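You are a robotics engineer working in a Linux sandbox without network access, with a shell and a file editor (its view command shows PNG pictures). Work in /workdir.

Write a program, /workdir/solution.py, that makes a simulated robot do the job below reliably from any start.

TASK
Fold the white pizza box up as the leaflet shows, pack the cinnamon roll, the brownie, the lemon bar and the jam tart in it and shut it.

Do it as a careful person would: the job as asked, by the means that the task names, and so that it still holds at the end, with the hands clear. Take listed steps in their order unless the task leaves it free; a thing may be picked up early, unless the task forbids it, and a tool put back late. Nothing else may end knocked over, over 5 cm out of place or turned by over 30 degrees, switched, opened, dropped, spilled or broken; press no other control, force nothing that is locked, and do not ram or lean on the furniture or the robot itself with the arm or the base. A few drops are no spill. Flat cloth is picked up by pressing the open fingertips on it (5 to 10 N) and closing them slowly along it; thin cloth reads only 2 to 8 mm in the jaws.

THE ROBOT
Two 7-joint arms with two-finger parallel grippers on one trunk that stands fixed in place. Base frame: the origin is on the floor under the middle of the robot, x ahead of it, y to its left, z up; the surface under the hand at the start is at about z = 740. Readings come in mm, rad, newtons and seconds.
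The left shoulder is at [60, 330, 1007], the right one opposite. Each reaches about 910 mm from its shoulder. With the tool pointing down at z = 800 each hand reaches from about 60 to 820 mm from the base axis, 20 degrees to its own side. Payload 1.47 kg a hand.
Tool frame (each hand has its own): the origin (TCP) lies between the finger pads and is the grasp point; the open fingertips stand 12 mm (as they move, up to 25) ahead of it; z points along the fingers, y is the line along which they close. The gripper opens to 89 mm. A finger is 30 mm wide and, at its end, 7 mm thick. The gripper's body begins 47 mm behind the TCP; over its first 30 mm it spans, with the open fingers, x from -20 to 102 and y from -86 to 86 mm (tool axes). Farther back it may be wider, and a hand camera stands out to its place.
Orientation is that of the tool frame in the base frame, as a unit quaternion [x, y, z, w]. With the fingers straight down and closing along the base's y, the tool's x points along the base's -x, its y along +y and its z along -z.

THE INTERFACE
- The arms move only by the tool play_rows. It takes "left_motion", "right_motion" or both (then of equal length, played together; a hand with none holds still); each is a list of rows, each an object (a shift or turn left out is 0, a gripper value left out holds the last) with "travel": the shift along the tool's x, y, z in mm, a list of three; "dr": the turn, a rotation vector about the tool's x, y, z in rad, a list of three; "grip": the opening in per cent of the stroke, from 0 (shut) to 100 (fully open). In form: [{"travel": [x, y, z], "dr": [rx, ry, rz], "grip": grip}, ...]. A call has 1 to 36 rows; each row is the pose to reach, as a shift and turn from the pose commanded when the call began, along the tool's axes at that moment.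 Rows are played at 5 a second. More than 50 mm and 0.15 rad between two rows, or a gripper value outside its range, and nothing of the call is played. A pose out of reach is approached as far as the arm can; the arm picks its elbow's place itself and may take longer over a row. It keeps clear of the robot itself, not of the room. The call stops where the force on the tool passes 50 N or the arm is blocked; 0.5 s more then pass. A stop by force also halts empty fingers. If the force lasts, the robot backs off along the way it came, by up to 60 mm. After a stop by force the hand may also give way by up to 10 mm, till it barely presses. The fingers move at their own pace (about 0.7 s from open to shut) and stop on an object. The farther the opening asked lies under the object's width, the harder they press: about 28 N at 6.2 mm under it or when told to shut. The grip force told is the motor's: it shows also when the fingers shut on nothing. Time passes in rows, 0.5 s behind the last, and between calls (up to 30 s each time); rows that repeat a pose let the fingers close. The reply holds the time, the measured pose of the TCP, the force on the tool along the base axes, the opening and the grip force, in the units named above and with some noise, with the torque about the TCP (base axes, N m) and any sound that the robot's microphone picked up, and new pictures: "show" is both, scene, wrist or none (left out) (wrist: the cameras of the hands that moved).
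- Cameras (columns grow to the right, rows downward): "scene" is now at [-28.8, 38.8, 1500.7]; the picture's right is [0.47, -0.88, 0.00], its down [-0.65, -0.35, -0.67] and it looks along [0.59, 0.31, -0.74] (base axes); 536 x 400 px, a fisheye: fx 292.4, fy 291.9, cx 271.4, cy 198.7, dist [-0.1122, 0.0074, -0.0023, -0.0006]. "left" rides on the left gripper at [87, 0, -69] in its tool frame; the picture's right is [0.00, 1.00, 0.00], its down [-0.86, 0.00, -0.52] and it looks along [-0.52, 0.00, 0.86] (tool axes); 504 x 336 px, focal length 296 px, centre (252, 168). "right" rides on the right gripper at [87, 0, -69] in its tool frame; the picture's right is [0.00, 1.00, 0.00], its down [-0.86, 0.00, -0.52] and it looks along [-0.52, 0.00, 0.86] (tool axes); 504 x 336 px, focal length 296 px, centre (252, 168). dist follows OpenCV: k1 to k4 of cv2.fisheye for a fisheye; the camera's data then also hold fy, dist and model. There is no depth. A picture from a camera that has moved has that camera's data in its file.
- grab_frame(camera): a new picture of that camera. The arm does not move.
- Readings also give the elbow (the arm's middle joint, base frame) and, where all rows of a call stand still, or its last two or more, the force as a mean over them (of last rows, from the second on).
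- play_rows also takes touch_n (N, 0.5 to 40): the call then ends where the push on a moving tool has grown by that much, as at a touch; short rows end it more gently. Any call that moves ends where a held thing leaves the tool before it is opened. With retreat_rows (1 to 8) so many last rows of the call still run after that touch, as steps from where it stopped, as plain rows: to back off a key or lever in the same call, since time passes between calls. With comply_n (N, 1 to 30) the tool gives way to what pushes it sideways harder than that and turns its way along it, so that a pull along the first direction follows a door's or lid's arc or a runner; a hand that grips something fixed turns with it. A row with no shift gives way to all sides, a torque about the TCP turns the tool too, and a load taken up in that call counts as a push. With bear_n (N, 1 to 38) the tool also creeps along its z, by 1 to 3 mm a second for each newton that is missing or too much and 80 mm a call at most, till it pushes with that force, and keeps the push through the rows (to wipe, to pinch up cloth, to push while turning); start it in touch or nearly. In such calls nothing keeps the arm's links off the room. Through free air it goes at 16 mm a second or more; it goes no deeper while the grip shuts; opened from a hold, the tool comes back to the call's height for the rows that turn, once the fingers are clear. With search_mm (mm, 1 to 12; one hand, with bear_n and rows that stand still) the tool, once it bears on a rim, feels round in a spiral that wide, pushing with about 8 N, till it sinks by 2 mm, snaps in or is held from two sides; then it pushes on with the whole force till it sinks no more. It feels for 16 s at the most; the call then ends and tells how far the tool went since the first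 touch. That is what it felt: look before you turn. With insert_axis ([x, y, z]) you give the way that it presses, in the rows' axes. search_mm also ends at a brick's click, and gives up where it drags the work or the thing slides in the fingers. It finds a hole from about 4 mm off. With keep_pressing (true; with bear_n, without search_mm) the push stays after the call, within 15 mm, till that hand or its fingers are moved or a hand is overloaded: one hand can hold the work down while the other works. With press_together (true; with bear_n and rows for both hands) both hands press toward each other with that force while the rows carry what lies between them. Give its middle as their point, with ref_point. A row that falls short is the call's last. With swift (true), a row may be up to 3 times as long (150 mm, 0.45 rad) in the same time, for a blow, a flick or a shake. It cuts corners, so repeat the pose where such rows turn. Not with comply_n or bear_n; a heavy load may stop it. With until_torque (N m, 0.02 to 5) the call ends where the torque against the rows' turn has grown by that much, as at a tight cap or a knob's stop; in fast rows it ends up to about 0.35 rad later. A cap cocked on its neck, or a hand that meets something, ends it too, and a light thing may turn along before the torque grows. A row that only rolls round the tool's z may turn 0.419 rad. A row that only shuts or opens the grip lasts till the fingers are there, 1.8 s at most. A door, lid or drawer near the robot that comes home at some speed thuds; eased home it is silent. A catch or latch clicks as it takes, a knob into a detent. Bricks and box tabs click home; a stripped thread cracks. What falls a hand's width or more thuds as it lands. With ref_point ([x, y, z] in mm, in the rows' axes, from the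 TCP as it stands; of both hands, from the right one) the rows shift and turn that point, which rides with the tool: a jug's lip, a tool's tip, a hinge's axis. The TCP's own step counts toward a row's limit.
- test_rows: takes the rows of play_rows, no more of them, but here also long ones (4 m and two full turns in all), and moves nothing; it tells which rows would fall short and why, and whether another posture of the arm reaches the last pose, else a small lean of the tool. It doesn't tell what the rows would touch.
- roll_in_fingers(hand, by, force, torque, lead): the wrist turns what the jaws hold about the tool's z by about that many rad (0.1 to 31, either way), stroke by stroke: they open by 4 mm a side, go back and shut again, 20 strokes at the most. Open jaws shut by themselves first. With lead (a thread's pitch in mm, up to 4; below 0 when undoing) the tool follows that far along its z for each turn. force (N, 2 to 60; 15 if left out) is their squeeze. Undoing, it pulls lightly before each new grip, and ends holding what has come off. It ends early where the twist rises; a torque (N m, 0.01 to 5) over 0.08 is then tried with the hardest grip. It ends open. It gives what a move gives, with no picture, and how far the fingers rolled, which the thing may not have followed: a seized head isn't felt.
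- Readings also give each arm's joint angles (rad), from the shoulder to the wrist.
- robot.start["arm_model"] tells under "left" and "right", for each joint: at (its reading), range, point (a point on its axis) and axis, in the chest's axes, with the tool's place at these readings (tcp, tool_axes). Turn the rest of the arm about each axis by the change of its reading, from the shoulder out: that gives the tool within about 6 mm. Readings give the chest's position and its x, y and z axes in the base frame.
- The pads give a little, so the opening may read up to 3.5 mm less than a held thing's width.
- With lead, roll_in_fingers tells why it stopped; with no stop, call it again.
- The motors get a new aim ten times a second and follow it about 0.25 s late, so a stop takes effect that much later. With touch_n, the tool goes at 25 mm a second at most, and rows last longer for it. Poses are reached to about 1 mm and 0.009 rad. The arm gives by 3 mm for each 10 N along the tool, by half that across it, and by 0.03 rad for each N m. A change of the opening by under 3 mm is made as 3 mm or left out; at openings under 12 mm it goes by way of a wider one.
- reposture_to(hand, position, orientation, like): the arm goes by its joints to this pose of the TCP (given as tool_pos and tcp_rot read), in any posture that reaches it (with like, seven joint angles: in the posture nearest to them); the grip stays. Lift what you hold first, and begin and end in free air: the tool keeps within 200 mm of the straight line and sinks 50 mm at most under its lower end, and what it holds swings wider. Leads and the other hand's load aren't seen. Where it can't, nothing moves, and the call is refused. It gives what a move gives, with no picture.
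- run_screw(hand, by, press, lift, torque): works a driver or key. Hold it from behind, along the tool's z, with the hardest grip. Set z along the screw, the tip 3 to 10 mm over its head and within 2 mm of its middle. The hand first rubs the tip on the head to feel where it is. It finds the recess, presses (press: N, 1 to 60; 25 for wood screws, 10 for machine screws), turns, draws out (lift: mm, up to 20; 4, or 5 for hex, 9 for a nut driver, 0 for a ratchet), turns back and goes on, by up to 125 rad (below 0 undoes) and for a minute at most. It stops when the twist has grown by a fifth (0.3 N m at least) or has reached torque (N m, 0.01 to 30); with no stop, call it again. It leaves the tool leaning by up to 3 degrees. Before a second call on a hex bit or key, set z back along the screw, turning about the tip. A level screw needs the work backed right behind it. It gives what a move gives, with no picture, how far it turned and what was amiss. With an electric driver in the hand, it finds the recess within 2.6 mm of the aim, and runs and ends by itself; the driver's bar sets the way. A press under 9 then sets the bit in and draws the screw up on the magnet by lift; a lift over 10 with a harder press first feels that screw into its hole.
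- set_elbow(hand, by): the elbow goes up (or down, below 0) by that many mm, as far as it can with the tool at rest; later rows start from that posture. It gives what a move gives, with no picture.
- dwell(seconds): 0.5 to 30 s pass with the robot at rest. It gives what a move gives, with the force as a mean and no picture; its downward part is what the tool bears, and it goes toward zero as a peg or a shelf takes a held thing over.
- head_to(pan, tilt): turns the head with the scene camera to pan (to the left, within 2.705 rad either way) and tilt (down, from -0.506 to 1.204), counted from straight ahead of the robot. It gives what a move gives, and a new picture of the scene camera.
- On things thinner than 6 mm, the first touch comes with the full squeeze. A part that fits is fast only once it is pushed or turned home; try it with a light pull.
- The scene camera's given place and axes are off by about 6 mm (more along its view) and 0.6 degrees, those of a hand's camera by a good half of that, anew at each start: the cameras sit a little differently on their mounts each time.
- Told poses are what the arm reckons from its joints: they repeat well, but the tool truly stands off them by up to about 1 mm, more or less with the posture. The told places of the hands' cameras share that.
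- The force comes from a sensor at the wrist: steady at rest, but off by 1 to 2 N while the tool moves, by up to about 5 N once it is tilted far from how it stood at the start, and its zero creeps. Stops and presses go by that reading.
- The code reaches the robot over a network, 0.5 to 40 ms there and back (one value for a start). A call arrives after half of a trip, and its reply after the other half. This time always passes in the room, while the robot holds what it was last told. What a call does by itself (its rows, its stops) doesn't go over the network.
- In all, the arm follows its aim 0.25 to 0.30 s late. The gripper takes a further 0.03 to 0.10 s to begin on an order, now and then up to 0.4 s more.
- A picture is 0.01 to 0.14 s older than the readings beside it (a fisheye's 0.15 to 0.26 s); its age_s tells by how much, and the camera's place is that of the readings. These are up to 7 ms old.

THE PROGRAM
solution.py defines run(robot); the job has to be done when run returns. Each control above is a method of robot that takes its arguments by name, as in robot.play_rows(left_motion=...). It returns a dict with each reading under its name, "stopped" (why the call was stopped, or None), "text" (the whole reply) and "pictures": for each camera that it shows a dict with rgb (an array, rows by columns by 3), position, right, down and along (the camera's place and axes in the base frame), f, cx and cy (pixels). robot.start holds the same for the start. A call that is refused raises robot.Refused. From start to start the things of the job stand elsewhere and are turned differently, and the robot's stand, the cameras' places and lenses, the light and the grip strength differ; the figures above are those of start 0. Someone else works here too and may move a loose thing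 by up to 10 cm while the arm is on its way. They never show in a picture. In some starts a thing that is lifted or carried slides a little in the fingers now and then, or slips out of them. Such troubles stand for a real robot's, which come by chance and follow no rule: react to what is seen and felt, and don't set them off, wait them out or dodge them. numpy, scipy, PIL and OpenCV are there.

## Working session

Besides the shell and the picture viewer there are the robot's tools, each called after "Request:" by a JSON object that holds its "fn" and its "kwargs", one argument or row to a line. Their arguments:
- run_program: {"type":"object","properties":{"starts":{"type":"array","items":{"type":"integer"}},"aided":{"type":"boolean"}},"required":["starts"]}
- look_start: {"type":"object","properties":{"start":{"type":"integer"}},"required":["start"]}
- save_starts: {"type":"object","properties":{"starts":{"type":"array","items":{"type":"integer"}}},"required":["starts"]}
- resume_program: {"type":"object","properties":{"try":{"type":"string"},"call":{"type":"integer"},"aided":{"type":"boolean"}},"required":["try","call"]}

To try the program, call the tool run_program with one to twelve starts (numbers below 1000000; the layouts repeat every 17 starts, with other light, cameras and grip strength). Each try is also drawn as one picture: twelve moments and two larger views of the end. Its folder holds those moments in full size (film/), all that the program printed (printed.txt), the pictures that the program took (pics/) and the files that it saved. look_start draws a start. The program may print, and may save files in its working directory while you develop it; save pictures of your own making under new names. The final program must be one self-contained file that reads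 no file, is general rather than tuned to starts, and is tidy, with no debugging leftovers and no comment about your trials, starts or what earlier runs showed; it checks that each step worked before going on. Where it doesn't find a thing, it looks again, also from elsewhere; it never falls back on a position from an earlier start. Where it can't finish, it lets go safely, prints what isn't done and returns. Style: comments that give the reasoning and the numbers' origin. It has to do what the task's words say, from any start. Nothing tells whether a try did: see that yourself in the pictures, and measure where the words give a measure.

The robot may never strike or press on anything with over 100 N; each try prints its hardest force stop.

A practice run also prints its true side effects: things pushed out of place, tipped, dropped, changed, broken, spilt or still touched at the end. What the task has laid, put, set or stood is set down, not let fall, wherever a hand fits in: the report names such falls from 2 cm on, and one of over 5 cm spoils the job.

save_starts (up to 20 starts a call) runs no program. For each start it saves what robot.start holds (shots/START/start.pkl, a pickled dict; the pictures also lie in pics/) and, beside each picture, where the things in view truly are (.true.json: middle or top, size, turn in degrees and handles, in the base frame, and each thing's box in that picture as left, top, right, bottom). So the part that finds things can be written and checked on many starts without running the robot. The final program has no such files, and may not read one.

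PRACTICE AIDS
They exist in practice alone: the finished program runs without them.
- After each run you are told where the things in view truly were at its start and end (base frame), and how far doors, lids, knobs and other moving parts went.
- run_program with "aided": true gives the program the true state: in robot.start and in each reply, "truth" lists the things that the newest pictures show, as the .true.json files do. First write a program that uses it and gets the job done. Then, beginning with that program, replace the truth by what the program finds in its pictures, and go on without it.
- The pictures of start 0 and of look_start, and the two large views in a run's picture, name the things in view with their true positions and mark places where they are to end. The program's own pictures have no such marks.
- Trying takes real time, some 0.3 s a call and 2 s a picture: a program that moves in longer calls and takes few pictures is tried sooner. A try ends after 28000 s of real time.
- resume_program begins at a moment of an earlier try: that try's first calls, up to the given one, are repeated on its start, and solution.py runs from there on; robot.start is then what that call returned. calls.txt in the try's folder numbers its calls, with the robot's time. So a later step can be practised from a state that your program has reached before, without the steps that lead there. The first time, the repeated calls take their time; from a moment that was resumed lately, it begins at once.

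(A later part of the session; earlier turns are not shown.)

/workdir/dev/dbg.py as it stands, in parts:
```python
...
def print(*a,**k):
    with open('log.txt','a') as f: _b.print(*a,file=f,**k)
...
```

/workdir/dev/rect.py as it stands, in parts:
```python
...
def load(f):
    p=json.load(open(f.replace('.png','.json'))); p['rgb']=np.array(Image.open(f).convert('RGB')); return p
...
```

```bash
cd /workdir; ls; ls parts dev runs; cat parts/10_geom.py parts/20_motion.py
```

```text
__pycache__
dev
parts
pics
runs
shots
solution.py
start0
dev:
a.png
b.png
build.sh
dbg.py
fing.py
hinge.py
kin.py
last.sh
lib0.py
lib1.py
logp.py
m0.png
m1.png
mk.sh
mont.py
off.py
rect.py
t1.py
tab.py
tops.py

parts:
10_geom.py
20_motion.py
50_fold.py

runs:
002_start1
003_start0
004_start2
005_start2
006_start2
007_start2
008_start2
009_start2
010_start2
011_start2
012_start2
013_start6
014_start2
import cv2
import numpy as np
from scipy import ndimage
from scipy.optimize import least_squares
from scipy.spatial.transform import Rotation

LEFT, RIGHT = "left", "right"
UP = np.array([0.0, 0.0, 1.0])
DOWN = np.diag([-1.0, 1.0, -1.0])  # tool axes with the fingers down and the camera toward the robot
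STROKE = 88.9                      # the gripper's full opening


class Trouble(Exception):
    """A step did not work out."""


def vec(*a):
    return np.array(a, float)


def sind(a):
    return np.sin(np.radians(a))


def cosd(a):
    return np.cos(np.radians(a))


def wrap(a):
    return (a + 180.0) % 360.0 - 180.0


def turn(axis, degrees):
    """Rotation matrix about an axis."""
    x, y, z = np.asarray(axis, float) / np.linalg.norm(axis)
    k = np.array([[0, -z, y], [z, 0, -x], [-y, x, 0]])
    return np.eye(3) + sind(degrees) * k + (1 - cosd(degrees)) * k @ k


def finger_reach(width):
    """How far the fingertips stand ahead of the TCP: they ride on 54.8 mm parallel links."""
    return np.sqrt(54.8 ** 2 - (width / 2 - 9) ** 2) - 29.7


class Frame:
    """A frame that lies on the table: origin and turn about the vertical."""

    def __init__(self, x, y, z, yaw):
        self.origin, self.yaw, self.axes = vec(x, y, z), float(yaw), turn(UP, yaw)

    def world(self, p):
        return np.asarray(p, float) @ self.axes.T + self.origin

    def local(self, p):
        return (np.asarray(p, float) - self.origin) @ self.axes

    def sub(self, x, y, yaw):
        return Frame(*self.world((x, y, 0)), self.yaw + yaw)

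    def pose(self, tip, spin, width=0.0, lean=(0, 0), side=0.0):
        """Hand pose (TCP, axes, opening) with the fingertips' middle at `tip`.

        The hand is spun by `spin` degrees from DOWN and leans toward +x, +y by `lean` degrees.
        With `side`, the point placed at `tip` lies that far along the closing line instead."""
        tilt = np.hypot(*lean)
        axes = self.axes @ (turn((-lean[1], lean[0], 0), tilt) if tilt else np.eye(3)) @ turn(UP, spin) @ DOWN
        return self.world(tip) - axes @ vec(0, side, finger_reach(width)), axes, width


# ---------------------------------------------------------------- the arms

class Arm:
    """One arm's kinematics, from the model that the robot gives at the start."""

    def __init__(self, start, hand):
        model = start["arm_model"][hand]
        chest, at = np.array(start["chest axes"]).T, np.array(start["chest position"])
        self.mirror = 1 if hand == RIGHT else -1
        self.zero, self.limits = np.array(model["at"]), np.array(model["range"])
        self.points = np.array(model["point"]) @ chest.T + at
        self.joint_axes = np.array(model["axis"]) @ chest.T
        self.tcp = chest @ model["tcp"] + at
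        self.tool = Rotation.from_matrix(chest @ np.array(model["tool_axes"]).T).as_matrix()

    def forward(self, q):
        rot, shift, points, axes = np.eye(3), np.zeros(3), [], []
        for point, axis, angle in zip(self.points, self.joint_axes, np.degrees(q - self.zero)):
            points.append(rot @ point + shift)
            axes.append(rot @ axis)
            step = turn(axis, angle)
            shift, rot = shift + rot @ (point - step @ point), rot @ step
        return rot @ self.tcp + shift, rot @ self.tool, np.array(points), np.array(axes)

    def posture(self, pose, swivel=-0.3):
        """Joint angles for a pose with the elbow up and a little out, or None if out of reach."""
        place, axes = pose[:2]
        bearing = self.mirror * np.arctan2(*(place - self.points[0])[1::-1])
        spin = np.arctan2(-axes[0, 1], axes[1, 1]) * self.mirror
        for twist in (swivel, swivel + 0.5, swivel - 0.5):
            q = vec(bearing - twist, 0.4, twist, 1.7, 0, 1.2, bearing - spin - np.pi)
            for _ in range(60):
                at, rot, points, joint_axes = self.forward(q)
                error = np.r_[(place - at) / 300, Rotation.from_matrix(axes @ rot.T).as_rotvec()]
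                if np.abs(error).max() < 1e-3:
                    break
                jac = np.vstack([np.cross(joint_axes, at - points).T / 300, joint_axes.T]) * (1, 1, .2, 1, 1, 1, 1)
                step = jac.T @ np.linalg.solve(jac @ jac.T + 1e-3 * np.eye(6), error) * (1, 1, .2, 1, 1, 1, 1)
                q += step * min(1.0, 0.3 / np.abs(step).max())
            q[6] = np.radians(wrap(np.degrees(q[6])))
            if np.abs(error).max() < 2e-3 and min((q - self.limits[:, 0]).min(), (self.limits[:, 1] - q).min()) > 0.12:
                return q
        return None


class Hands:
    """Moves the hands along absolute poses, and keeps the newest readings."""

    def __init__(self, robot):
        self.robot, self.reading = robot, dict(robot.start)
        self.arm = {h: Arm(robot.start, h) for h in (LEFT, RIGHT)}
        self.asked = {h: robot.start[h + "_grip_width"] for h in (LEFT, RIGHT)}

    def call(self, name, **args):
        reply = getattr(self.robot, name)(**args)
        self.reading.update(reply)
        return reply

    def pose(self, hand, shift=(0, 0, 0), width=None):
        axes = Rotation.from_quat(self.reading[hand + "_tcp_rot"]).as_matrix()
        return vec(*self.reading[hand + "_tool_pos"]) + shift, axes, self.asked[hand] if width is None else width

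    def opening(self, hand):
        return self.reading[hand + "_grip_width"]

    def tip(self, hand, side=0.0):
        place, axes, _ = self.pose(hand)
        return place + axes @ vec(0, side, finger_reach(self.opening(hand)))

    def force(self, hand):
        return vec(*self.reading[hand + "_force"])

    def move_both(self, paths, speed=200.0, push=None, **options):
        """Play each hand's list of poses together. `push` is (newtons, direction) to bear with."""
        starts = {h: self.pose(h) for h in paths}
        dense = {h: [] for h in paths}
        last = dict(starts)
        for targets in zip(*paths.values()):
            legs = {h: (last[h], t, Rotation.from_matrix(last[h][1].T @ t[1]).as_rotvec()) for h, t in zip(paths, targets)}
            # five rows a second, each within the 50 mm and 0.15 rad that a row may take
            count = int(np.ceil(max(max(np.linalg.norm(b[0] - a[0]) / min(speed / 5, 45), np.linalg.norm(r) / 0.13, 1)
                                    for a, b, r in legs.values())))
            for h, (a, b, r) in legs.items():
                for t in np.arange(1, count + 1) / count:
                    dense[h].append((a[0] + (b[0] - a[0]) * t, a[1] @ Rotation.from_rotvec(r * t).as_matrix(),
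                                     a[2] + (b[2] - a[2]) * t))
                last[h] = b
        total = len(dense[next(iter(paths))])
        for first in range(0, total, 36):
            args = dict(options)
            for h, (place, axes, _) in starts.items():
                chunk = dense[h][first:first + 36]
                args[h + "_motion"] = [{"travel": (axes.T @ (p - place)).tolist(),
                                        "dr": Rotation.from_matrix(axes.T @ r).as_rotvec().tolist(),
                                        "grip": float(np.clip(100 * w / STROKE, 0, 100))} for p, r, w in chunk]
                if push:
                    args.update(bear_n=push[0], insert_axis=(axes.T @ push[1] / np.linalg.norm(push[1])).tolist())
                starts[h], self.asked[h] = chunk[-1], chunk[-1][2]
            reply = self.call("play_rows", **args)
            if reply["stopped"]:
                if "touch_n" in options and "as was asked" in reply["stopped"]:
                    return True
                raise Trouble(reply["stopped"])
        return False

    def move(self, hand, poses, speed=200.0, **options):
        """One hand along a list of poses; tells whether a touch ended the move."""
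        return self.move_both({hand: poses}, speed, **options)

    def bear(self, hand, newtons, direction, seconds, keep=False):
        options = {"keep_pressing": True} if keep else {}
        self.move(hand, [self.pose(hand)] * int(seconds * 5), push=(newtons, direction), **options)

    def wait(self, seconds):
        self.call("dwell", seconds=seconds)

    def swing(self, hand, pose, swivel=-0.3):
        """Go by the joints into a fresh posture: long runs of rows let the elbow wander."""
        joints = self.arm[hand].posture(pose, swivel)
        if joints is None:
            raise Trouble("the %s hand does not reach %s" % (hand, pose[0].round()))
        self.call("reposture_to", hand=hand, position=pose[0].tolist(),
                  orientation=Rotation.from_matrix(pose[1]).as_quat().tolist(), like=joints.tolist())
```

```bash
cd /workdir; cat parts/50_fold.py dev/dbg.py dev/build.sh dev/last.sh; sed -n '/^def run/,$p' solution.py
```

```text
class Job:
    def __init__(self, robot):
        self.hands = Hands(robot)
        self.box = None

    def hold(self, hand, at, spin, lean, newtons=22):
        H = self.hands
        pose = lambda z: self.box.pose((*at, z), spin, 50, lean)
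        H.move(hand, [pose(70), pose(7)])
        H.bear(hand, newtons, -UP, 1.4, keep=True)

    def lift_edge(self, hand, crease, length, spin, push=11.0, top=50):
        """crease: frame on the crease, x pointing out along the flap"""
        H = self.hands
        out = crease.axes[:, 0]
        side = 25 * np.sign(-sind(spin))
        pad = lambda x, z, lean=6: crease.pose((x, 0, z), spin, 50, (lean, 0), side)
        for last in (False, True):
            H.move(hand, [pad(length + 7, 20), pad(length + 6, 3)], 100)
            H.bear(hand, 2, -UP, 0.8)
            H.move(hand, [H.pose(hand, -out * 5)], 15, push=(2, -UP))
            H.bear(hand, push, -out - 0.15 * UP, 0.8)
            arc = np.linspace(0, top, 9)[1:] if last else np.linspace(0, 16, 4)[1:]
            H.move(hand, [H.pose(hand, length * (out * (cosd(a) - 1) + UP * sind(a))) for a in arc],
                   15 if last else 10, push=(0.75 * push if last else push, -out))
            if not last:
                H.move(hand, [H.pose(hand, out * 10)], 50)
        return pad

    def fold_flap(self, hand, crease, length, spin, over, seconds=6):
        H = self.hands
        pad = self.lift_edge(hand, crease, length, spin)
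        r = length * 0.76
        way = [pad(r * cosd(a) + 1.3 * sind(a), 1.3 + r * sind(a) - 1.3 * cosd(a), 6 + (a - 90) * 0.3) for a in np.linspace(90, over, 5)]
        H.move(hand, way, 40)
        H.wait(seconds)
        angles(H,'held')
        H.move(hand, [way[2], pad(0, length + 12), pad(15, length + 40)], 100)

    def fold_ear(self, hand, su, sv, spin, seconds=4):
        H = self.hands
        at = lambda a, b, z=22: self.box.pose((su * (84 - a), sv * (83.3 + b), z), spin)
        H.move(hand, [at(-30, 47, 75), at(-30, 47)])
        H.move(hand, [at(-12, 47), at(9, 38.5), at(19, 22), at(30, 16), at(38, -1)], 60)
        H.wait(seconds)
        angles(H,'held')
        H.move(hand, [at(38, 35), at(38, 40, 75)], 120)

# ======== development only ========
import builtins as _b, time as _t
np.set_printoptions(precision=1, suppress=True, linewidth=170)
def print(*a,**k):
    with open('log.txt','a') as f: _b.print(*a,file=f,**k)
TRUTH={}; FRESH=[]; NCALL=[0]; MINGAP=[999]
def balls(arm,q,w=0):
    p,R,P,A=arm.forward(np.array(q)); out=[]
    def cap(a,b,r):
        n=int(np.linalg.norm(b-a)/20)+2
        for t in np.linspace(0,1,n): out.append(np.r_[a+(b-a)*t,r])
    A=A/np.linalg.norm(A,axis=1)[:,None]
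    f=P[4]+A[4]*((P[3]-P[4])@A[4]); d=(P[4]-f)/np.linalg.norm(P[4]-f)
    cap(P[1],P[2],65); cap(P[3]-A[3]*55,P[3]+A[3]*55,60); cap(P[3],f+d*80,60); cap(f+d*80,P[4],50)
    cap(P[5]-A[5]*35,P[5]+A[5]*35,48); z=R[:,2]
    cap(P[6]-z*105,P[6],45)
    T=lambda *a:p+R@np.array(a,float)
    for y in (-22,0,22): cap(T(0,y,-135),T(0,y,-75),35)
    cap(T(-40,0,-110),T(-40,0,-90),22); cap(T(35,0,-120),T(87,0,-82),10); cap(T(87,0,-82),T(87,0,-82),22)
    tl=finger_reach(w)
    for sy in (-1,1):
        cap(T(0,sy*(w/2+4),tl-12),T(0,sy*(w/2+8),tl-45),15); cap(T(0,sy*(w/2+8),tl-45),T(0,sy*(w*.4+40),tl-70),14)
    return np.array(out)
def gap(a,b):
    d=np.linalg.norm(a[:,None,:3]-b[None,:,:3],axis=2)-a[:,None,3]-b[None,:,3]
    i,j=np.unravel_index(d.argmin(),d.shape); return d[i,j],a[i,:3],b[j,:3]
def take(r):
    t=r.get('truth')
    if t:
        t=t['things'] if isinstance(t,dict) else t
        FRESH[:]=t
        for x in t: TRUTH[x['name'].replace('white pizza box ','')]=x
_call=Hands.call
VERB=[False]; BOX=[None]
def _dbgcall(self,name,**args):
    import sys
    r=_call(self,name,**args); take(r)
    if name not in ('grab_frame','test_rows'): NCALL[0]+=1
    f=sys._getframe(1)
    while f.f_code.co_name in ('move_both','move','bear','wait','swing'): f=f.f_back
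    tag=f'{NCALL[0]} {f.f_code.co_name}:{f.f_lineno}'
    for l in r.get('text','').split('\n'):
        if any(x in l for x in ('short','sound','heard','click','thud','clear of','slid','left the')): print('   !!',tag,l[:200])
    if name!='grab_frame':
        rd=self.reading
        g=gap(*[balls(self.arm[h],rd[h+'_joint angles'],rd[h+'_grip_width']) for h in (LEFT,RIGHT)])
        s=''
        for h in (LEFT,RIGHT):
            if h+'_motion' in args or args.get('hand')==h:
                B=BOX[0] or Frame(0,0,0,0)
                s+=f" {h[0]} tip {B.local(self.tip(h))} F {B.axes.T@self.force(h)} w {self.opening(h)} q {np.array(rd[h+'_joint angles'])}"
        line=f"{tag} t={rd['time']:.0f} gap {g[0]:.0f}{s} {'STOP' if r.get('stopped') else ''}"
        with open('calls.log','a') as fh: fh.write(line+'\n')
        if VERB[0] or g[0]<15: print('    ',line)
    return r
Hands.call=_dbgcall
def angles(H,tag='',cam='scene'):
    if cam: H.call('grab_frame',camera=cam)
    ab=lambda n:''.join(w[0] for w in n.replace('white pizza box ','').split())
    bx=[(x['centre'],x['yaw'],x['tilt']) for x in FRESH if x['name']=='white pizza box']
    print(f"[{NCALL[0]} t={H.reading['time']:.0f}]",tag,' '.join(f"{ab(x['name'])}={x['now']:.0f}" for x in sorted(FRESH,key=lambda x:x['name']) if 'now' in x),*bx)
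PIV={'front wall':(0,-86.6),'back wall':(0,86.6),'left side':(-81.4,0),'right side':(81.4,0)}
def true_frame():
    T={x['name'].replace('white pizza box ',''):x for x in FRESH}
    P=[(PIV[n],T[n]['pivot'][:2]) for n in PIV if n in T]
    if 'white pizza box' in T: P.append(((0,0),T['white pizza box']['centre'][:2]))
    if len(P)<2: return None
    a=np.array([complex(*p[0]) for p in P]); b=np.array([complex(*p[1]) for p in P])
    th=np.angle(((b-b.mean())*np.conj(a-a.mean())).sum()); c=b.mean()-a.mean()*np.exp(1j*th)
    return Frame(c.real,c.imag,740,np.degrees(th))
#!/bin/bash
# build.sh [dbg] < extra
cd /workdir; cat parts/*.py > solution.py
if [ "$1" = dbg ]; then cat dev/dbg.py - >> solution.py; fi
python3 -m py_compile solution.py
#!/bin/bash
d=$(ls -d /workdir/runs/* | sort | tail -1); echo $d; cut -c1-${1:-200} $d/log.txt; tail -5 $d/printed.txt | cut -c1-200
def run(robot):
    take(robot.start); J=Job(robot); H=J.hands
    def loc():
        angles(H); J.box=BOX[0]=true_frame() or J.box; return J.box
    B=true_frame(); J.box=BOX[0]=B
    # two-hand slide
    G=Frame(430,140,740,0)
    pl=lambda B,z:B.pose((0,110,z),180); pr=lambda B,z:B.pose((0,-110,z),-180)
    H.move_both({LEFT:[B.pose((0,200,220),0)],RIGHT:[B.pose((0,-200,220),0)]})
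    H.swing(LEFT,pl(B,150)); H.swing(RIGHT,pr(B,150))
    H.move_both({LEFT:[pl(B,7)],RIGHT:[pr(B,7)]})
    H.move_both({h:[H.pose(h)]*5 for h in (LEFT,RIGHT)},push=(6,-UP))
    z={h:H.tip(h)[2]-740 for h in (LEFT,RIGHT)}
    H.move_both({LEFT:[pl(G,z[LEFT])],RIGHT:[pr(G,z[RIGHT])]},30,push=(6,-UP))
    H.move_both({LEFT:[pl(G,120)],RIGHT:[pr(G,120)]})
    B=loc()
    H.move(LEFT,[B.pose((40,0,120),180,50,(8,0))]); J.hold(LEFT,(40,0),180,(8,0))
    cr=B.sub(-81.4,0,180)
    H.swing(RIGHT,cr.pose((55,60,120),-90,50,(6,0)))
    VERB[0]=True
    J.fold_flap(RIGHT,cr,47.5,-90,131); B=loc()
```

```bash
cd /workdir; ls start0/pics runs/014_start2 runs/014_start2/film; cat runs/014_start2/printed.txt | cut -c1-400 | tail -20; cat shots/2/pics/000_scene.true.json | head -c 5000
```

```text
runs/014_start2:
calls.log
calls.txt
film
film.png
log.txt
pics
printed.txt
solution.py

runs/014_start2/film:
00_0s.png
01_8s.png
02_13s.png
03_19s.png
04_19s.png
05_27s.png
06_38s.png
07_45s.png
08_53s.png
09_53s.png
10_54s.png
11_54s.png

start0/pics:
000_left.json
000_left.png
000_right.json
000_right.png
000_scene.json
000_scene.png
{"time_s": 0.0, "things": [{"name": "white pizza box", "centre": [435.0, 121.0, 741.0], "size": [163.0, 173.0, 3.0], "yaw": 8.0, "tilt": 0, "foot_top_z": [740.0, 743.0], "box": [257, 151, 321, 203]}, {"name": "cinnamon roll", "centre": [687.0, -223.0, 758.0], "size": [51.0, 51.0, 28.0], "yaw": -152.0, "tilt": 0, "foot_top_z": [744.0, 771.0], "box": [393, 137, 407, 152]}, {"name": "white pizza box inside", "top": [434.0, 122.0, 743.0], "size": [136.0, 136.0], "yaw": 8.0}, {"name": "brownie", "centre": [582.0, -182.0, 755.0], "size": [46.0, 46.0, 23.0], "yaw": -147.0, "tilt": 0, "foot_top_z": [744.0, 767.0], "box": [379, 154, 397, 171]}, {"name": "lemon bar",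 "centre": [646.0, -148.0, 755.0], "size": [42.0, 52.0, 22.0], "yaw": -156.0, "tilt": 0, "foot_top_z": [744.0, 766.0], "box": [372, 139, 389, 153]}, {"name": "jam tart", "centre": [623.0, -257.0, 754.0], "size": [52.0, 52.0, 20.0], "yaw": -152.0, "tilt": 0, "foot_top_z": [744.0, 764.0], "box": [401, 153, 415, 168]}, {"name": "white pizza box front wall", "centre": [450.0, 12.0, 741.0], "moves": "turns", "axis": [-0.99, -0.14, 0.0], "pivot": [446.0, 35.0, 741.0], "now": -0.0, "shut_open": [90.0, 0.0], "box": [315, 159, 334, 206]}, {"name": "white pizza box right side", "centre": [539.0, 135.0, 741.0], "moves": "turns", "axis": [0.14, -0.99, 0.0], "pivot": [515.0, 132.0, 741.0], "now": 0.0, "shut_open": [90.0, 0.0], "box": [268, 140, 320, 159]}, {"name": "white pizza box wall top", "centre": [453.0, -15.0, 741.0], "moves": "turns", "axis": [-0.99, -0.14, 0.0], "pivot": [453.0, -12.0, 741.0], "now": -0.0, "shut_open": [90.0, 0.0], "box": [331, 162, 337, 204]}, {"name": "white pizza box right front ear", "centre": [554.0, 24.0, 741.0], "handles": [[553.0, 1.0, 741.0]], "moves": "turns", "axis": [-0.99, -0.14, 0.0], "pivot": [551.0, 53.0, 741.0], "now": -0.0, "shut_open": [90.0, 0.0], "box": [319, 147, 338, 160]}, {"name": "white pizza box left side", "centre": [330.0, 106.0, 741.0], "moves": "turns", "axis": [-0.14, 0.99, 0.0], "pivot": [354.0, 110.0, 741.0], "now": 0.0, "shut_open": [90.0, 0.0], "box": [254, 194, 313, 218]}, {"name": "white pizza box inner wall", "centre": [457.0, -41.0, 741.0], "handles": [[459.0, -56.0, 741.0]], "moves": "turns", "axis": [-0.99, -0.14, 0.0], "pivot": [454.0, -18.0, 741.0], "now": 0.0, "shut_open": [90.0, 0.0], "box": [333, 162, 351, 206]}, {"name": "white pizza box left front ear", "centre": [346.0, -5.0, 741.0], "handles": [[359.0, -26.0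, 741.0]], "moves": "turns", "axis": [-0.99, -0.14, 0.0], "pivot": [341.0, 24.0, 741.0], "now": -0.0, "shut_open": [90.0, 0.0], "box": [312, 203, 335, 219]}, {"name": "white pizza box back wall", "centre": [420.0, 230.0, 741.0], "moves": "turns", "axis": [0.99, 0.14, 0.0], "pivot": [423.0, 207.0, 741.0], "now": -0.0, "shut_open": [90.0, 0.0], "box": [241, 148, 267, 194]}, {"name": "white pizza box right back ear", "centre": [524.0, 244.0, 741.0], "handles": [[517.0, 263.0, 741.0]], "moves": "turns", "axis": [0.99, 0.14, 0.0], "pivot": [528.0, 218.0, 741.0], "now": 0.0, "shut_open": [90.0, 0.0], "box": [251, 138, 270, 150]}, {"name": "white pizza box left back ear", "centre": [316.0, 215.0, 741.0], "handles": [[322.0, 236.0, 741.0]], "moves": "turns", "axis": [0.99, 0.14, 0.0], "pivot": [318.0, 189.0, 741.0], "now": 0.0, "shut_open": [90.0, 0.0], "box": [238, 191, 258, 207]}]}
```

View /workdir/start0/pics/000_scene.png

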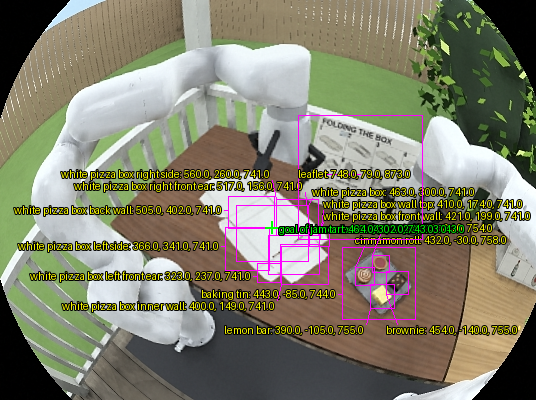

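```bash
cd /workdir; cut -c1-170 runs/014_start2/calls.log; cat runs/014_start2/log.txt | cut -c1-200 | head; cat dev/fing.py | head -40; cat runs/014_start2/calls.txt | cut -c1-200 | head -20
```

```text
1 run:321 t=3 gap 286 l tip [  0.6 199.4 221. ] F [ 0.1  0.2 -0.1] w 0.0 q [ 0.3 -0.4 -0.2  2.4 -0.1  1.2 -2.9] r tip [  -0.9 -200.6  220. ] F [ 0.1 -0.2  0. ] w 0.0 q [ 
2 run:322 t=8 gap 197 l tip [ -0.1 109.7 150.2] F [0.2 0.3 0. ] w 0.0 q [ 0.5 -0.3 -0.3  2.5 -0.1  0.9  0.5] 
3 run:322 t=13 gap 105 r tip [   0.5 -109.7  149.6] F [ 0.2 -0.1  0.1] w 0.0 q [ 1.   0.2 -0.3  1.9  0.1  1.   0.5] 
4 run:323 t=15 gap 108 l tip [  0.4 111.1   6.7] F [0.2 0.1 0.1] w 0.0 q [ 0.5  0.1 -0.2  2.6  0.1  0.4  0.4] r tip [  -1.1 -111.     6.6] F [ 0.2 -0.1  0.2] w 0.0 q [ 1.
5 run:324 t=16 gap 107 l tip [  0.4 111.2   2.9] F [-2.   0.9  5. ] w 0.0 q [ 0.5  0.1 -0.2  2.6  0.1  0.4  0.4] r tip [  -0.6 -110.6    4.2] F [-2.5 -1.6  6.2] w 0.0 q [
6 run:326 t=18 gap 105 l tip [ 13.  127.    2.7] F [-2.8 -2.   7.3] w 0.0 q [ 0.5  0.1 -0.2  2.6  0.1  0.4  0.2] r tip [-14.9 -89.9   4. ] F [ 1.4 -1.6  5. ] w 0.0 q [ 1.
7 run:327 t=19 gap 108 l tip [ 11.7 130.3 117.3] F [-0.1  0.2 -0.1] w 0.0 q [ 0.5 -0.2 -0.2  2.5 -0.1  0.8  0.3] r tip [-18.5 -89.3 117.6] F [0.  0.2 0. ] w 0.0 q [ 1.1  
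8 run:329 t=20 gap 7 l tip [ 39.7  -0.9 119.4] F [ 0.2 -0.1 -0.3] w 49.9 q [ 0.6  0.2 -0.1  2.1  0.1  1.   0.4] 
9 hold:203 t=22 gap -6 l tip [39.8  0.4  7.5] F [ 0.2 -0.  -0.3] w 49.9 q [ 0.5  0.4 -0.1  2.2  0.1  0.7  0.3] 
10 hold:204 t=24 gap -8 l tip [41.5 -1.1  4.2] F [-7.7  3.3 21.6] w 50.9 q [ 0.5  0.4 -0.1  2.2  0.1  0.7  0.3] 
11 run:331 t=27 gap 52 r tip [-136.8  -60.1  119. ] F [0.1 0.1 0.1] w 0.0 q [ 1.4  0.1 -0.3  2.2 -0.1  0.8  2.7] 
12 lift_edge:213 t=29 gap 33 r tip [-109.1   -0.     5.6] F [ 0.1 -0.2 -0.3] w 49.6 q [ 1.3  0.5 -0.2  2.1  0.   0.6  2.6] 
13 lift_edge:214 t=30 gap 34 r tip [-109.1    0.     4.7] F [ 0.5 -1.2  3.5] w 49.6 q [ 1.3  0.5 -0.2  2.1  0.   0.6  2.6] 
14 lift_edge:215 t=31 gap 29 r tip [-104.9    0.9    4.6] F [-1.2  0.2  2.6] w 49.9 q [ 1.3  0.5 -0.2  2.   0.   0.6  2.6] 
15 lift_edge:216 t=33 gap 23 r tip [-99.4   0.4   4.3] F [-7.  -0.8  6.1] w 51.1 q [ 1.3  0.5 -0.2  2.   0.   0.6  2.6] 
16 lift_edge:218 t=35 gap 15 r tip [-92.9  -0.7  11.9] F [-9.1 -0.6 -1.8] w 51.1 q [ 1.3  0.5 -0.2  2.   0.   0.6  2.6] 
17 lift_edge:221 t=36 gap 19 r tip [-94.7  -0.5  15.1] F [ 0.3  0.2 -0.2] w 49.6 q [ 1.3  0.5 -0.2  2.   0.   0.6  2.6] 
18 lift_edge:213 t=37 gap 34 r tip [-110.6    0.3    5.6] F [ 0.1 -0.   0.2] w 49.6 q [ 1.3  0.5 -0.2  2.   0.   0.6  2.6] 
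19 lift_edge:214 t=38 gap 34 r tip [-110.4    0.6    4.4] F [-0.3 -2.   4. ] w 49.9 q [ 1.3  0.5 -0.2  2.   0.   0.6  2.6] 
20 lift_edge:215 t=39 gap 30 r tip [-106.6    1.3    4.5] F [-1.3 -0.5  3.1] w 49.9 q [ 1.3  0.5 -0.2  2.   0.   0.6  2.6] 
21 lift_edge:216 t=41 gap 22 r tip [-96.7   1.3   4.5] F [-2.3 -1.3  4.7] w 50.4 q [ 1.3  0.5 -0.2  2.   0.   0.6  2.6] 
22 lift_edge:218 t=44 gap -18 r tip [-63.2   0.9  39.6] F [ 0.2 -0.3  0. ] w 49.6 q [ 1.2  0.5 -0.2  1.9  0.   0.7  2.5] 
23 fold_flap:229 t=46 gap -9 r tip [-37.3   0.4  35.5] F [-4.7 -0.7 -1.2] w 49.2 q [ 1.4  0.5 -0.4  2.  -0.2  0.5  2.7] 
24 fold_flap:230 t=53 gap -10 
25 fold_flap:232 t=54 gap -9 r tip [-45.9   0.3  40.7] F [-5.4 -0.1 -0.8] w 48.8 q [ 1.3  0.5 -0.3  2.  -0.1  0.6  2.6] 
[7 t=19]  bw=-0 fw=-0 iw=-0 lbe=0 lfe=0 l=0 rbe=0 rfe=0 rlw=0 wt=0 ([433.0, 136.0, 742.0], 2.0, 0)
     8 run:329 t=20 gap 7 l tip [ 39.7  -0.9 119.4] F [ 0.2 -0.1 -0.3] w 49.9 q [ 0.6  0.2 -0.1  2.1  0.1  1.   0.4] 
     9 hold:203 t=22 gap -6 l tip [39.8  0.4  7.5] F [ 0.2 -0.  -0.3] w 49.9 q [ 0.5  0.4 -0.1  2.2  0.1  0.7  0.3] 
     10 hold:204 t=24 gap -8 l tip [41.5 -1.1  4.2] F [-7.7  3.3 21.6] w 50.9 q [ 0.5  0.4 -0.1  2.2  0.1  0.7  0.3] 
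     12 lift_edge:213 t=29 gap 33 r tip [-109.1   -0.     5.6] F [ 0.1 -0.2 -0.3] w 49.6 q [ 1.3  0.5 -0.2  2.1  0.   0.6  2.6] 
     13 lift_edge:214 t=30 gap 34 r tip [-109.1    0.     4.7] F [ 0.5 -1.2  3.5] w 49.6 q [ 1.3  0.5 -0.2  2.1  0.   0.6  2.6] 
     14 lift_edge:215 t=31 gap 29 r tip [-104.9    0.9    4.6] F [-1.2  0.2  2.6] w 49.9 q [ 1.3  0.5 -0.2  2.   0.   0.6  2.6] 
     15 lift_edge:216 t=33 gap 23 r tip [-99.4   0.4   4.3] F [-7.  -0.8  6.1] w 51.1 q [ 1.3  0.5 -0.2  2.   0.   0.6  2.6] 
     16 lift_edge:218 t=35 gap 15 r tip [-92.9  -0.7  11.9] F [-9.1 -0.6 -1.8] w 51.1 q [ 1.3  0.5 -0.2  2.   0.   0.6  2.6] 
     17 lift_edge:221 t=36 gap 19 r tip [-94.7  -0.5  15.1] F [ 0.3  0.2 -0.2] w 49.6 q [ 1.3  0.5 -0.2  2.   0.   0.6  2.6] 
import sys; sys.path.insert(0,'dev')
from rect import *
import glob
F=sorted(glob.glob('runs/004_start2/pics/*right.png'))[1:]
outs=[]
for f in F:
    p=load(f); a=np.array(p['along']); a[2]=0; a/=np.linalg.norm(a); e=np.cross(a,[0,0,1])
    S=3
    x,z=np.meshgrid(np.arange(-120,120,1/S),np.arange(130,-40,-1/S))
    X=np.array([450,120,1000.])+x[...,None]*e+z[...,None]*np.array([0,0,1.])
    u,v=proj(p,X); im=cv2.remap(p['rgb'],(u-.5).astype('f4'),(v-.5).astype('f4'),cv2.INTER_CUBIC)
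    im=(255*(im/255.)**.6).astype('u1')
    for t in range(-120,120,20):
        cv2.line(im,((t+120)*S,0),((t+120)*S,999),(255,0,0),1); cv2.putText(im,str(t),((t+120)*S+2,12),0,.4,(255,0,0))
    for t in range(-40,130,20):
        cv2.line(im,(0,(130-t)*S),(999,(130-t)*S),(255,0,0),1); cv2.putText(im,str(t),(2,(130-t)*S-2),0,.4,(255,0,0))
    outs.append(im)
Image.fromarray(np.vstack([np.hstack(outs[:2]),np.hstack(outs[2:])])).save('dev/a.png')
1 2.6 s play_rows
2 7.9 s reposture_to
3 13.2 s reposture_to
4 14.7 s play_rows
5 16.3 s play_rows
6 17.8 s play_rows
7 19.0 s play_rows
8 19.0 s grab_frame
9 20.4 s play_rows
10 21.8 s play_rows
11 23.8 s play_rows
12 26.9 s reposture_to
13 28.9 s play_rows
14 30.2 s play_rows
15 31.2 s play_rows
16 32.6 s play_rows
17 34.9 s play_rows
18 35.9 s play_rows
19 37.0 s play_rows
20 38.4 s play_rows
```

```bash
cd /workdir; cat dev/off.py dev/rect.py dev/mont.py; ls pics; python3 - <<'E'
import json
for s in range(17):
    t=json.load(open(f'shots/{s}/pics/000_scene.true.json'))['things']
    d={x['name']:x for x in t}
    b=d.get('white pizza box'); 
    print(s,b and (b['centre'][:2],b['yaw']),[(n,d[n].get('centre')[:2],d[n].get('yaw')) for n in ('baking tin','leaflet') if n in d])
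E
```

```text
import pickle,sys
exec(open('/workdir/dev/lib1.py').read()); exec(open('/workdir/dev/kin.py').read())
class FR: start=pickle.load(open('/workdir/shots/2/start.pkl','rb'))
b=Bot(FR); A=b.arms(); P=b.P
def setf(x,y,yaw): b.c=V(x,y,740); b.yaw=yaw; b.B=rot('z',yaw)
def pair(pl,pr,jl=-.3,jr=-.3,v=True):
    ql,el,ml=A[L].solve(pl[0],pl[1],jl); qr,er,mr=A[Rt].solve(pr[0],pr[1],jr)
    g=gap(A[L].balls(ql,pl[2]),A[Rt].balls(qr,pr[2]))
    if v: print('gap %.0f'%g[0],g[1].round(),'L',ql,'%.1f %.2f'%(el,ml),'R',qr,'%.1f %.2f'%(er,mr))
    return g[0],min(ml,mr),max(el,er)
import numpy as np, json, cv2
from PIL import Image
def load(f):
    p=json.load(open(f.replace('.png','.json'))); p['rgb']=np.array(Image.open(f).convert('RGB')); return p
def proj(p,X):
    d=X-np.array(p['position']); x=d@np.array(p['right']); y=d@np.array(p['down']); z=d@np.array(p['along'])
    if 'dist' in p:
        r=np.hypot(x,y); th=np.arctan2(r,z); k=p['dist']; td=th*(1+k[0]*th**2+k[1]*th**4+k[2]*th**6+k[3]*th**8)
        s=td/np.maximum(r,1e-9); return p['cx']+p['f']*x*s, p['cy']+p['fy']*y*s
    return p['cx']+p['f']*x/z, p['cy']+p['f']*y/z
if __name__=='__main__':
    a=np.radians(-22.5); c=np.array([463,300.])
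    S=3
    v,u=np.meshgrid(np.arange(-200,350,1/S),np.arange(-145,145,1/S))
    X=np.stack([c[0]+np.cos(a)*u-np.sin(a)*v,c[1]+np.sin(a)*u+np.cos(a)*v,u*0+743],-1)
    out=np.zeros(u.shape+(3,),np.uint8)
    for n,m in [('011',v<999),('015',(v>150)&(u<45)),('014',(v>-20)&(v<=150)&(u<45)),('012',(v<=-20)&(u<45))]:
        p=load(f'runs/003_start0/pics/{n}_left.png'); x,y=proj(p,X)
        im=cv2.remap(p['rgb'],(x-.5).astype('f4'),(y-.5).astype('f4'),cv2.INTER_CUBIC); ok=m&(x>0)&(x<504)&(y>0)&(y<336)
        out[ok]=im[ok]
    for t in range(-200,350,20):
        cv2.line(out,((t+200)*S,0),((t+200)*S,out.shape[0]),(0,120,255),1); cv2.putText(out,str(t),((t+200)*S+2,12),0,.4,(255,255,0))
    for t in range(-140,145,20):
        cv2.line(out,(0,(t+145)*S),(out.shape[1],(t+145)*S),(0,120,255),1); cv2.putText(out,str(t),(2,(t+145)*S-2),0,.4,(255,255,0))
    Image.fromarray(out).save('dev/a.png')
import sys
from PIL import Image
out=sys.argv[1]; cols=int(sys.argv[2]); sc=float(sys.argv[3]); fl=sys.argv[4:]
flip=False
if fl[0]=='flip': flip=True; fl=fl[1:]
ims=[Image.open(f).convert('RGB') for f in fl]
if flip: ims=[i.rotate(180) for i in ims]
ims=[i.resize((int(i.width*sc),int(i.height*sc)),Image.LANCZOS) for i in ims]
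w=max(i.width for i in ims);h=max(i.height for i in ims)
W=Image.new('RGB',(w*cols,h*((len(ims)+cols-1)//cols)))
for k,i in enumerate(ims): W.paste(i,(w*(k%cols),h*(k//cols)))
W.save(out)
0 ([463.0, 300.0], -23.0) [('baking tin', [443.0, -85.0], -29.0), ('leaflet', [748.0, 79.0], -87.0)]
1 ([413.0, 235.0], 20.0) [('baking tin', [500.0, -100.0], 86.0), ('leaflet', [727.0, 359.0], -98.0)]
2 ([435.0, 121.0], 8.0) []
3 ([418.0, 75.0], 12.0) []
4 ([411.0, 188.0], 171.0) [('baking tin', [599.0, -217.0], 3.0)]
5 ([357.0, 258.0], 14.0) [('baking tin', [419.0, -115.0], -85.0)]
6 ([481.0, 61.0], 5.0) []
7 ([512.0, 219.0], 51.0) [('baking tin', [609.0, -115.0], -18.0)]
8 ([425.0, 164.0], -29.0) [('baking tin', [439.0, -138.0], 128.0)]
9 ([447.0, 170.0], -3.0) [('baking tin', [459.0, -127.0], 76.0)]
10 ([371.0, 221.0], -39.0) [('baking tin', [402.0, -153.0], -46.0)]
11 ([388.0, 175.0], 10.0) [('baking tin', [508.0, -223.0], 159.0)]
12 ([439.0, 46.0], 11.0) []
13 ([347.0, 82.0], 15.0) [('baking tin', [441.0, -310.0], -40.0)]
14 ([422.0, 226.0], -7.0) [('baking tin', [416.0, -141.0], 18.0)]
15 ([462.0, 350.0], -41.0) [('baking tin', [601.0, -25.0], 125.0)]
16 ([518.0, 208.0], 49.0) [('baking tin', [614.0, -189.0], 88.0)]
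```

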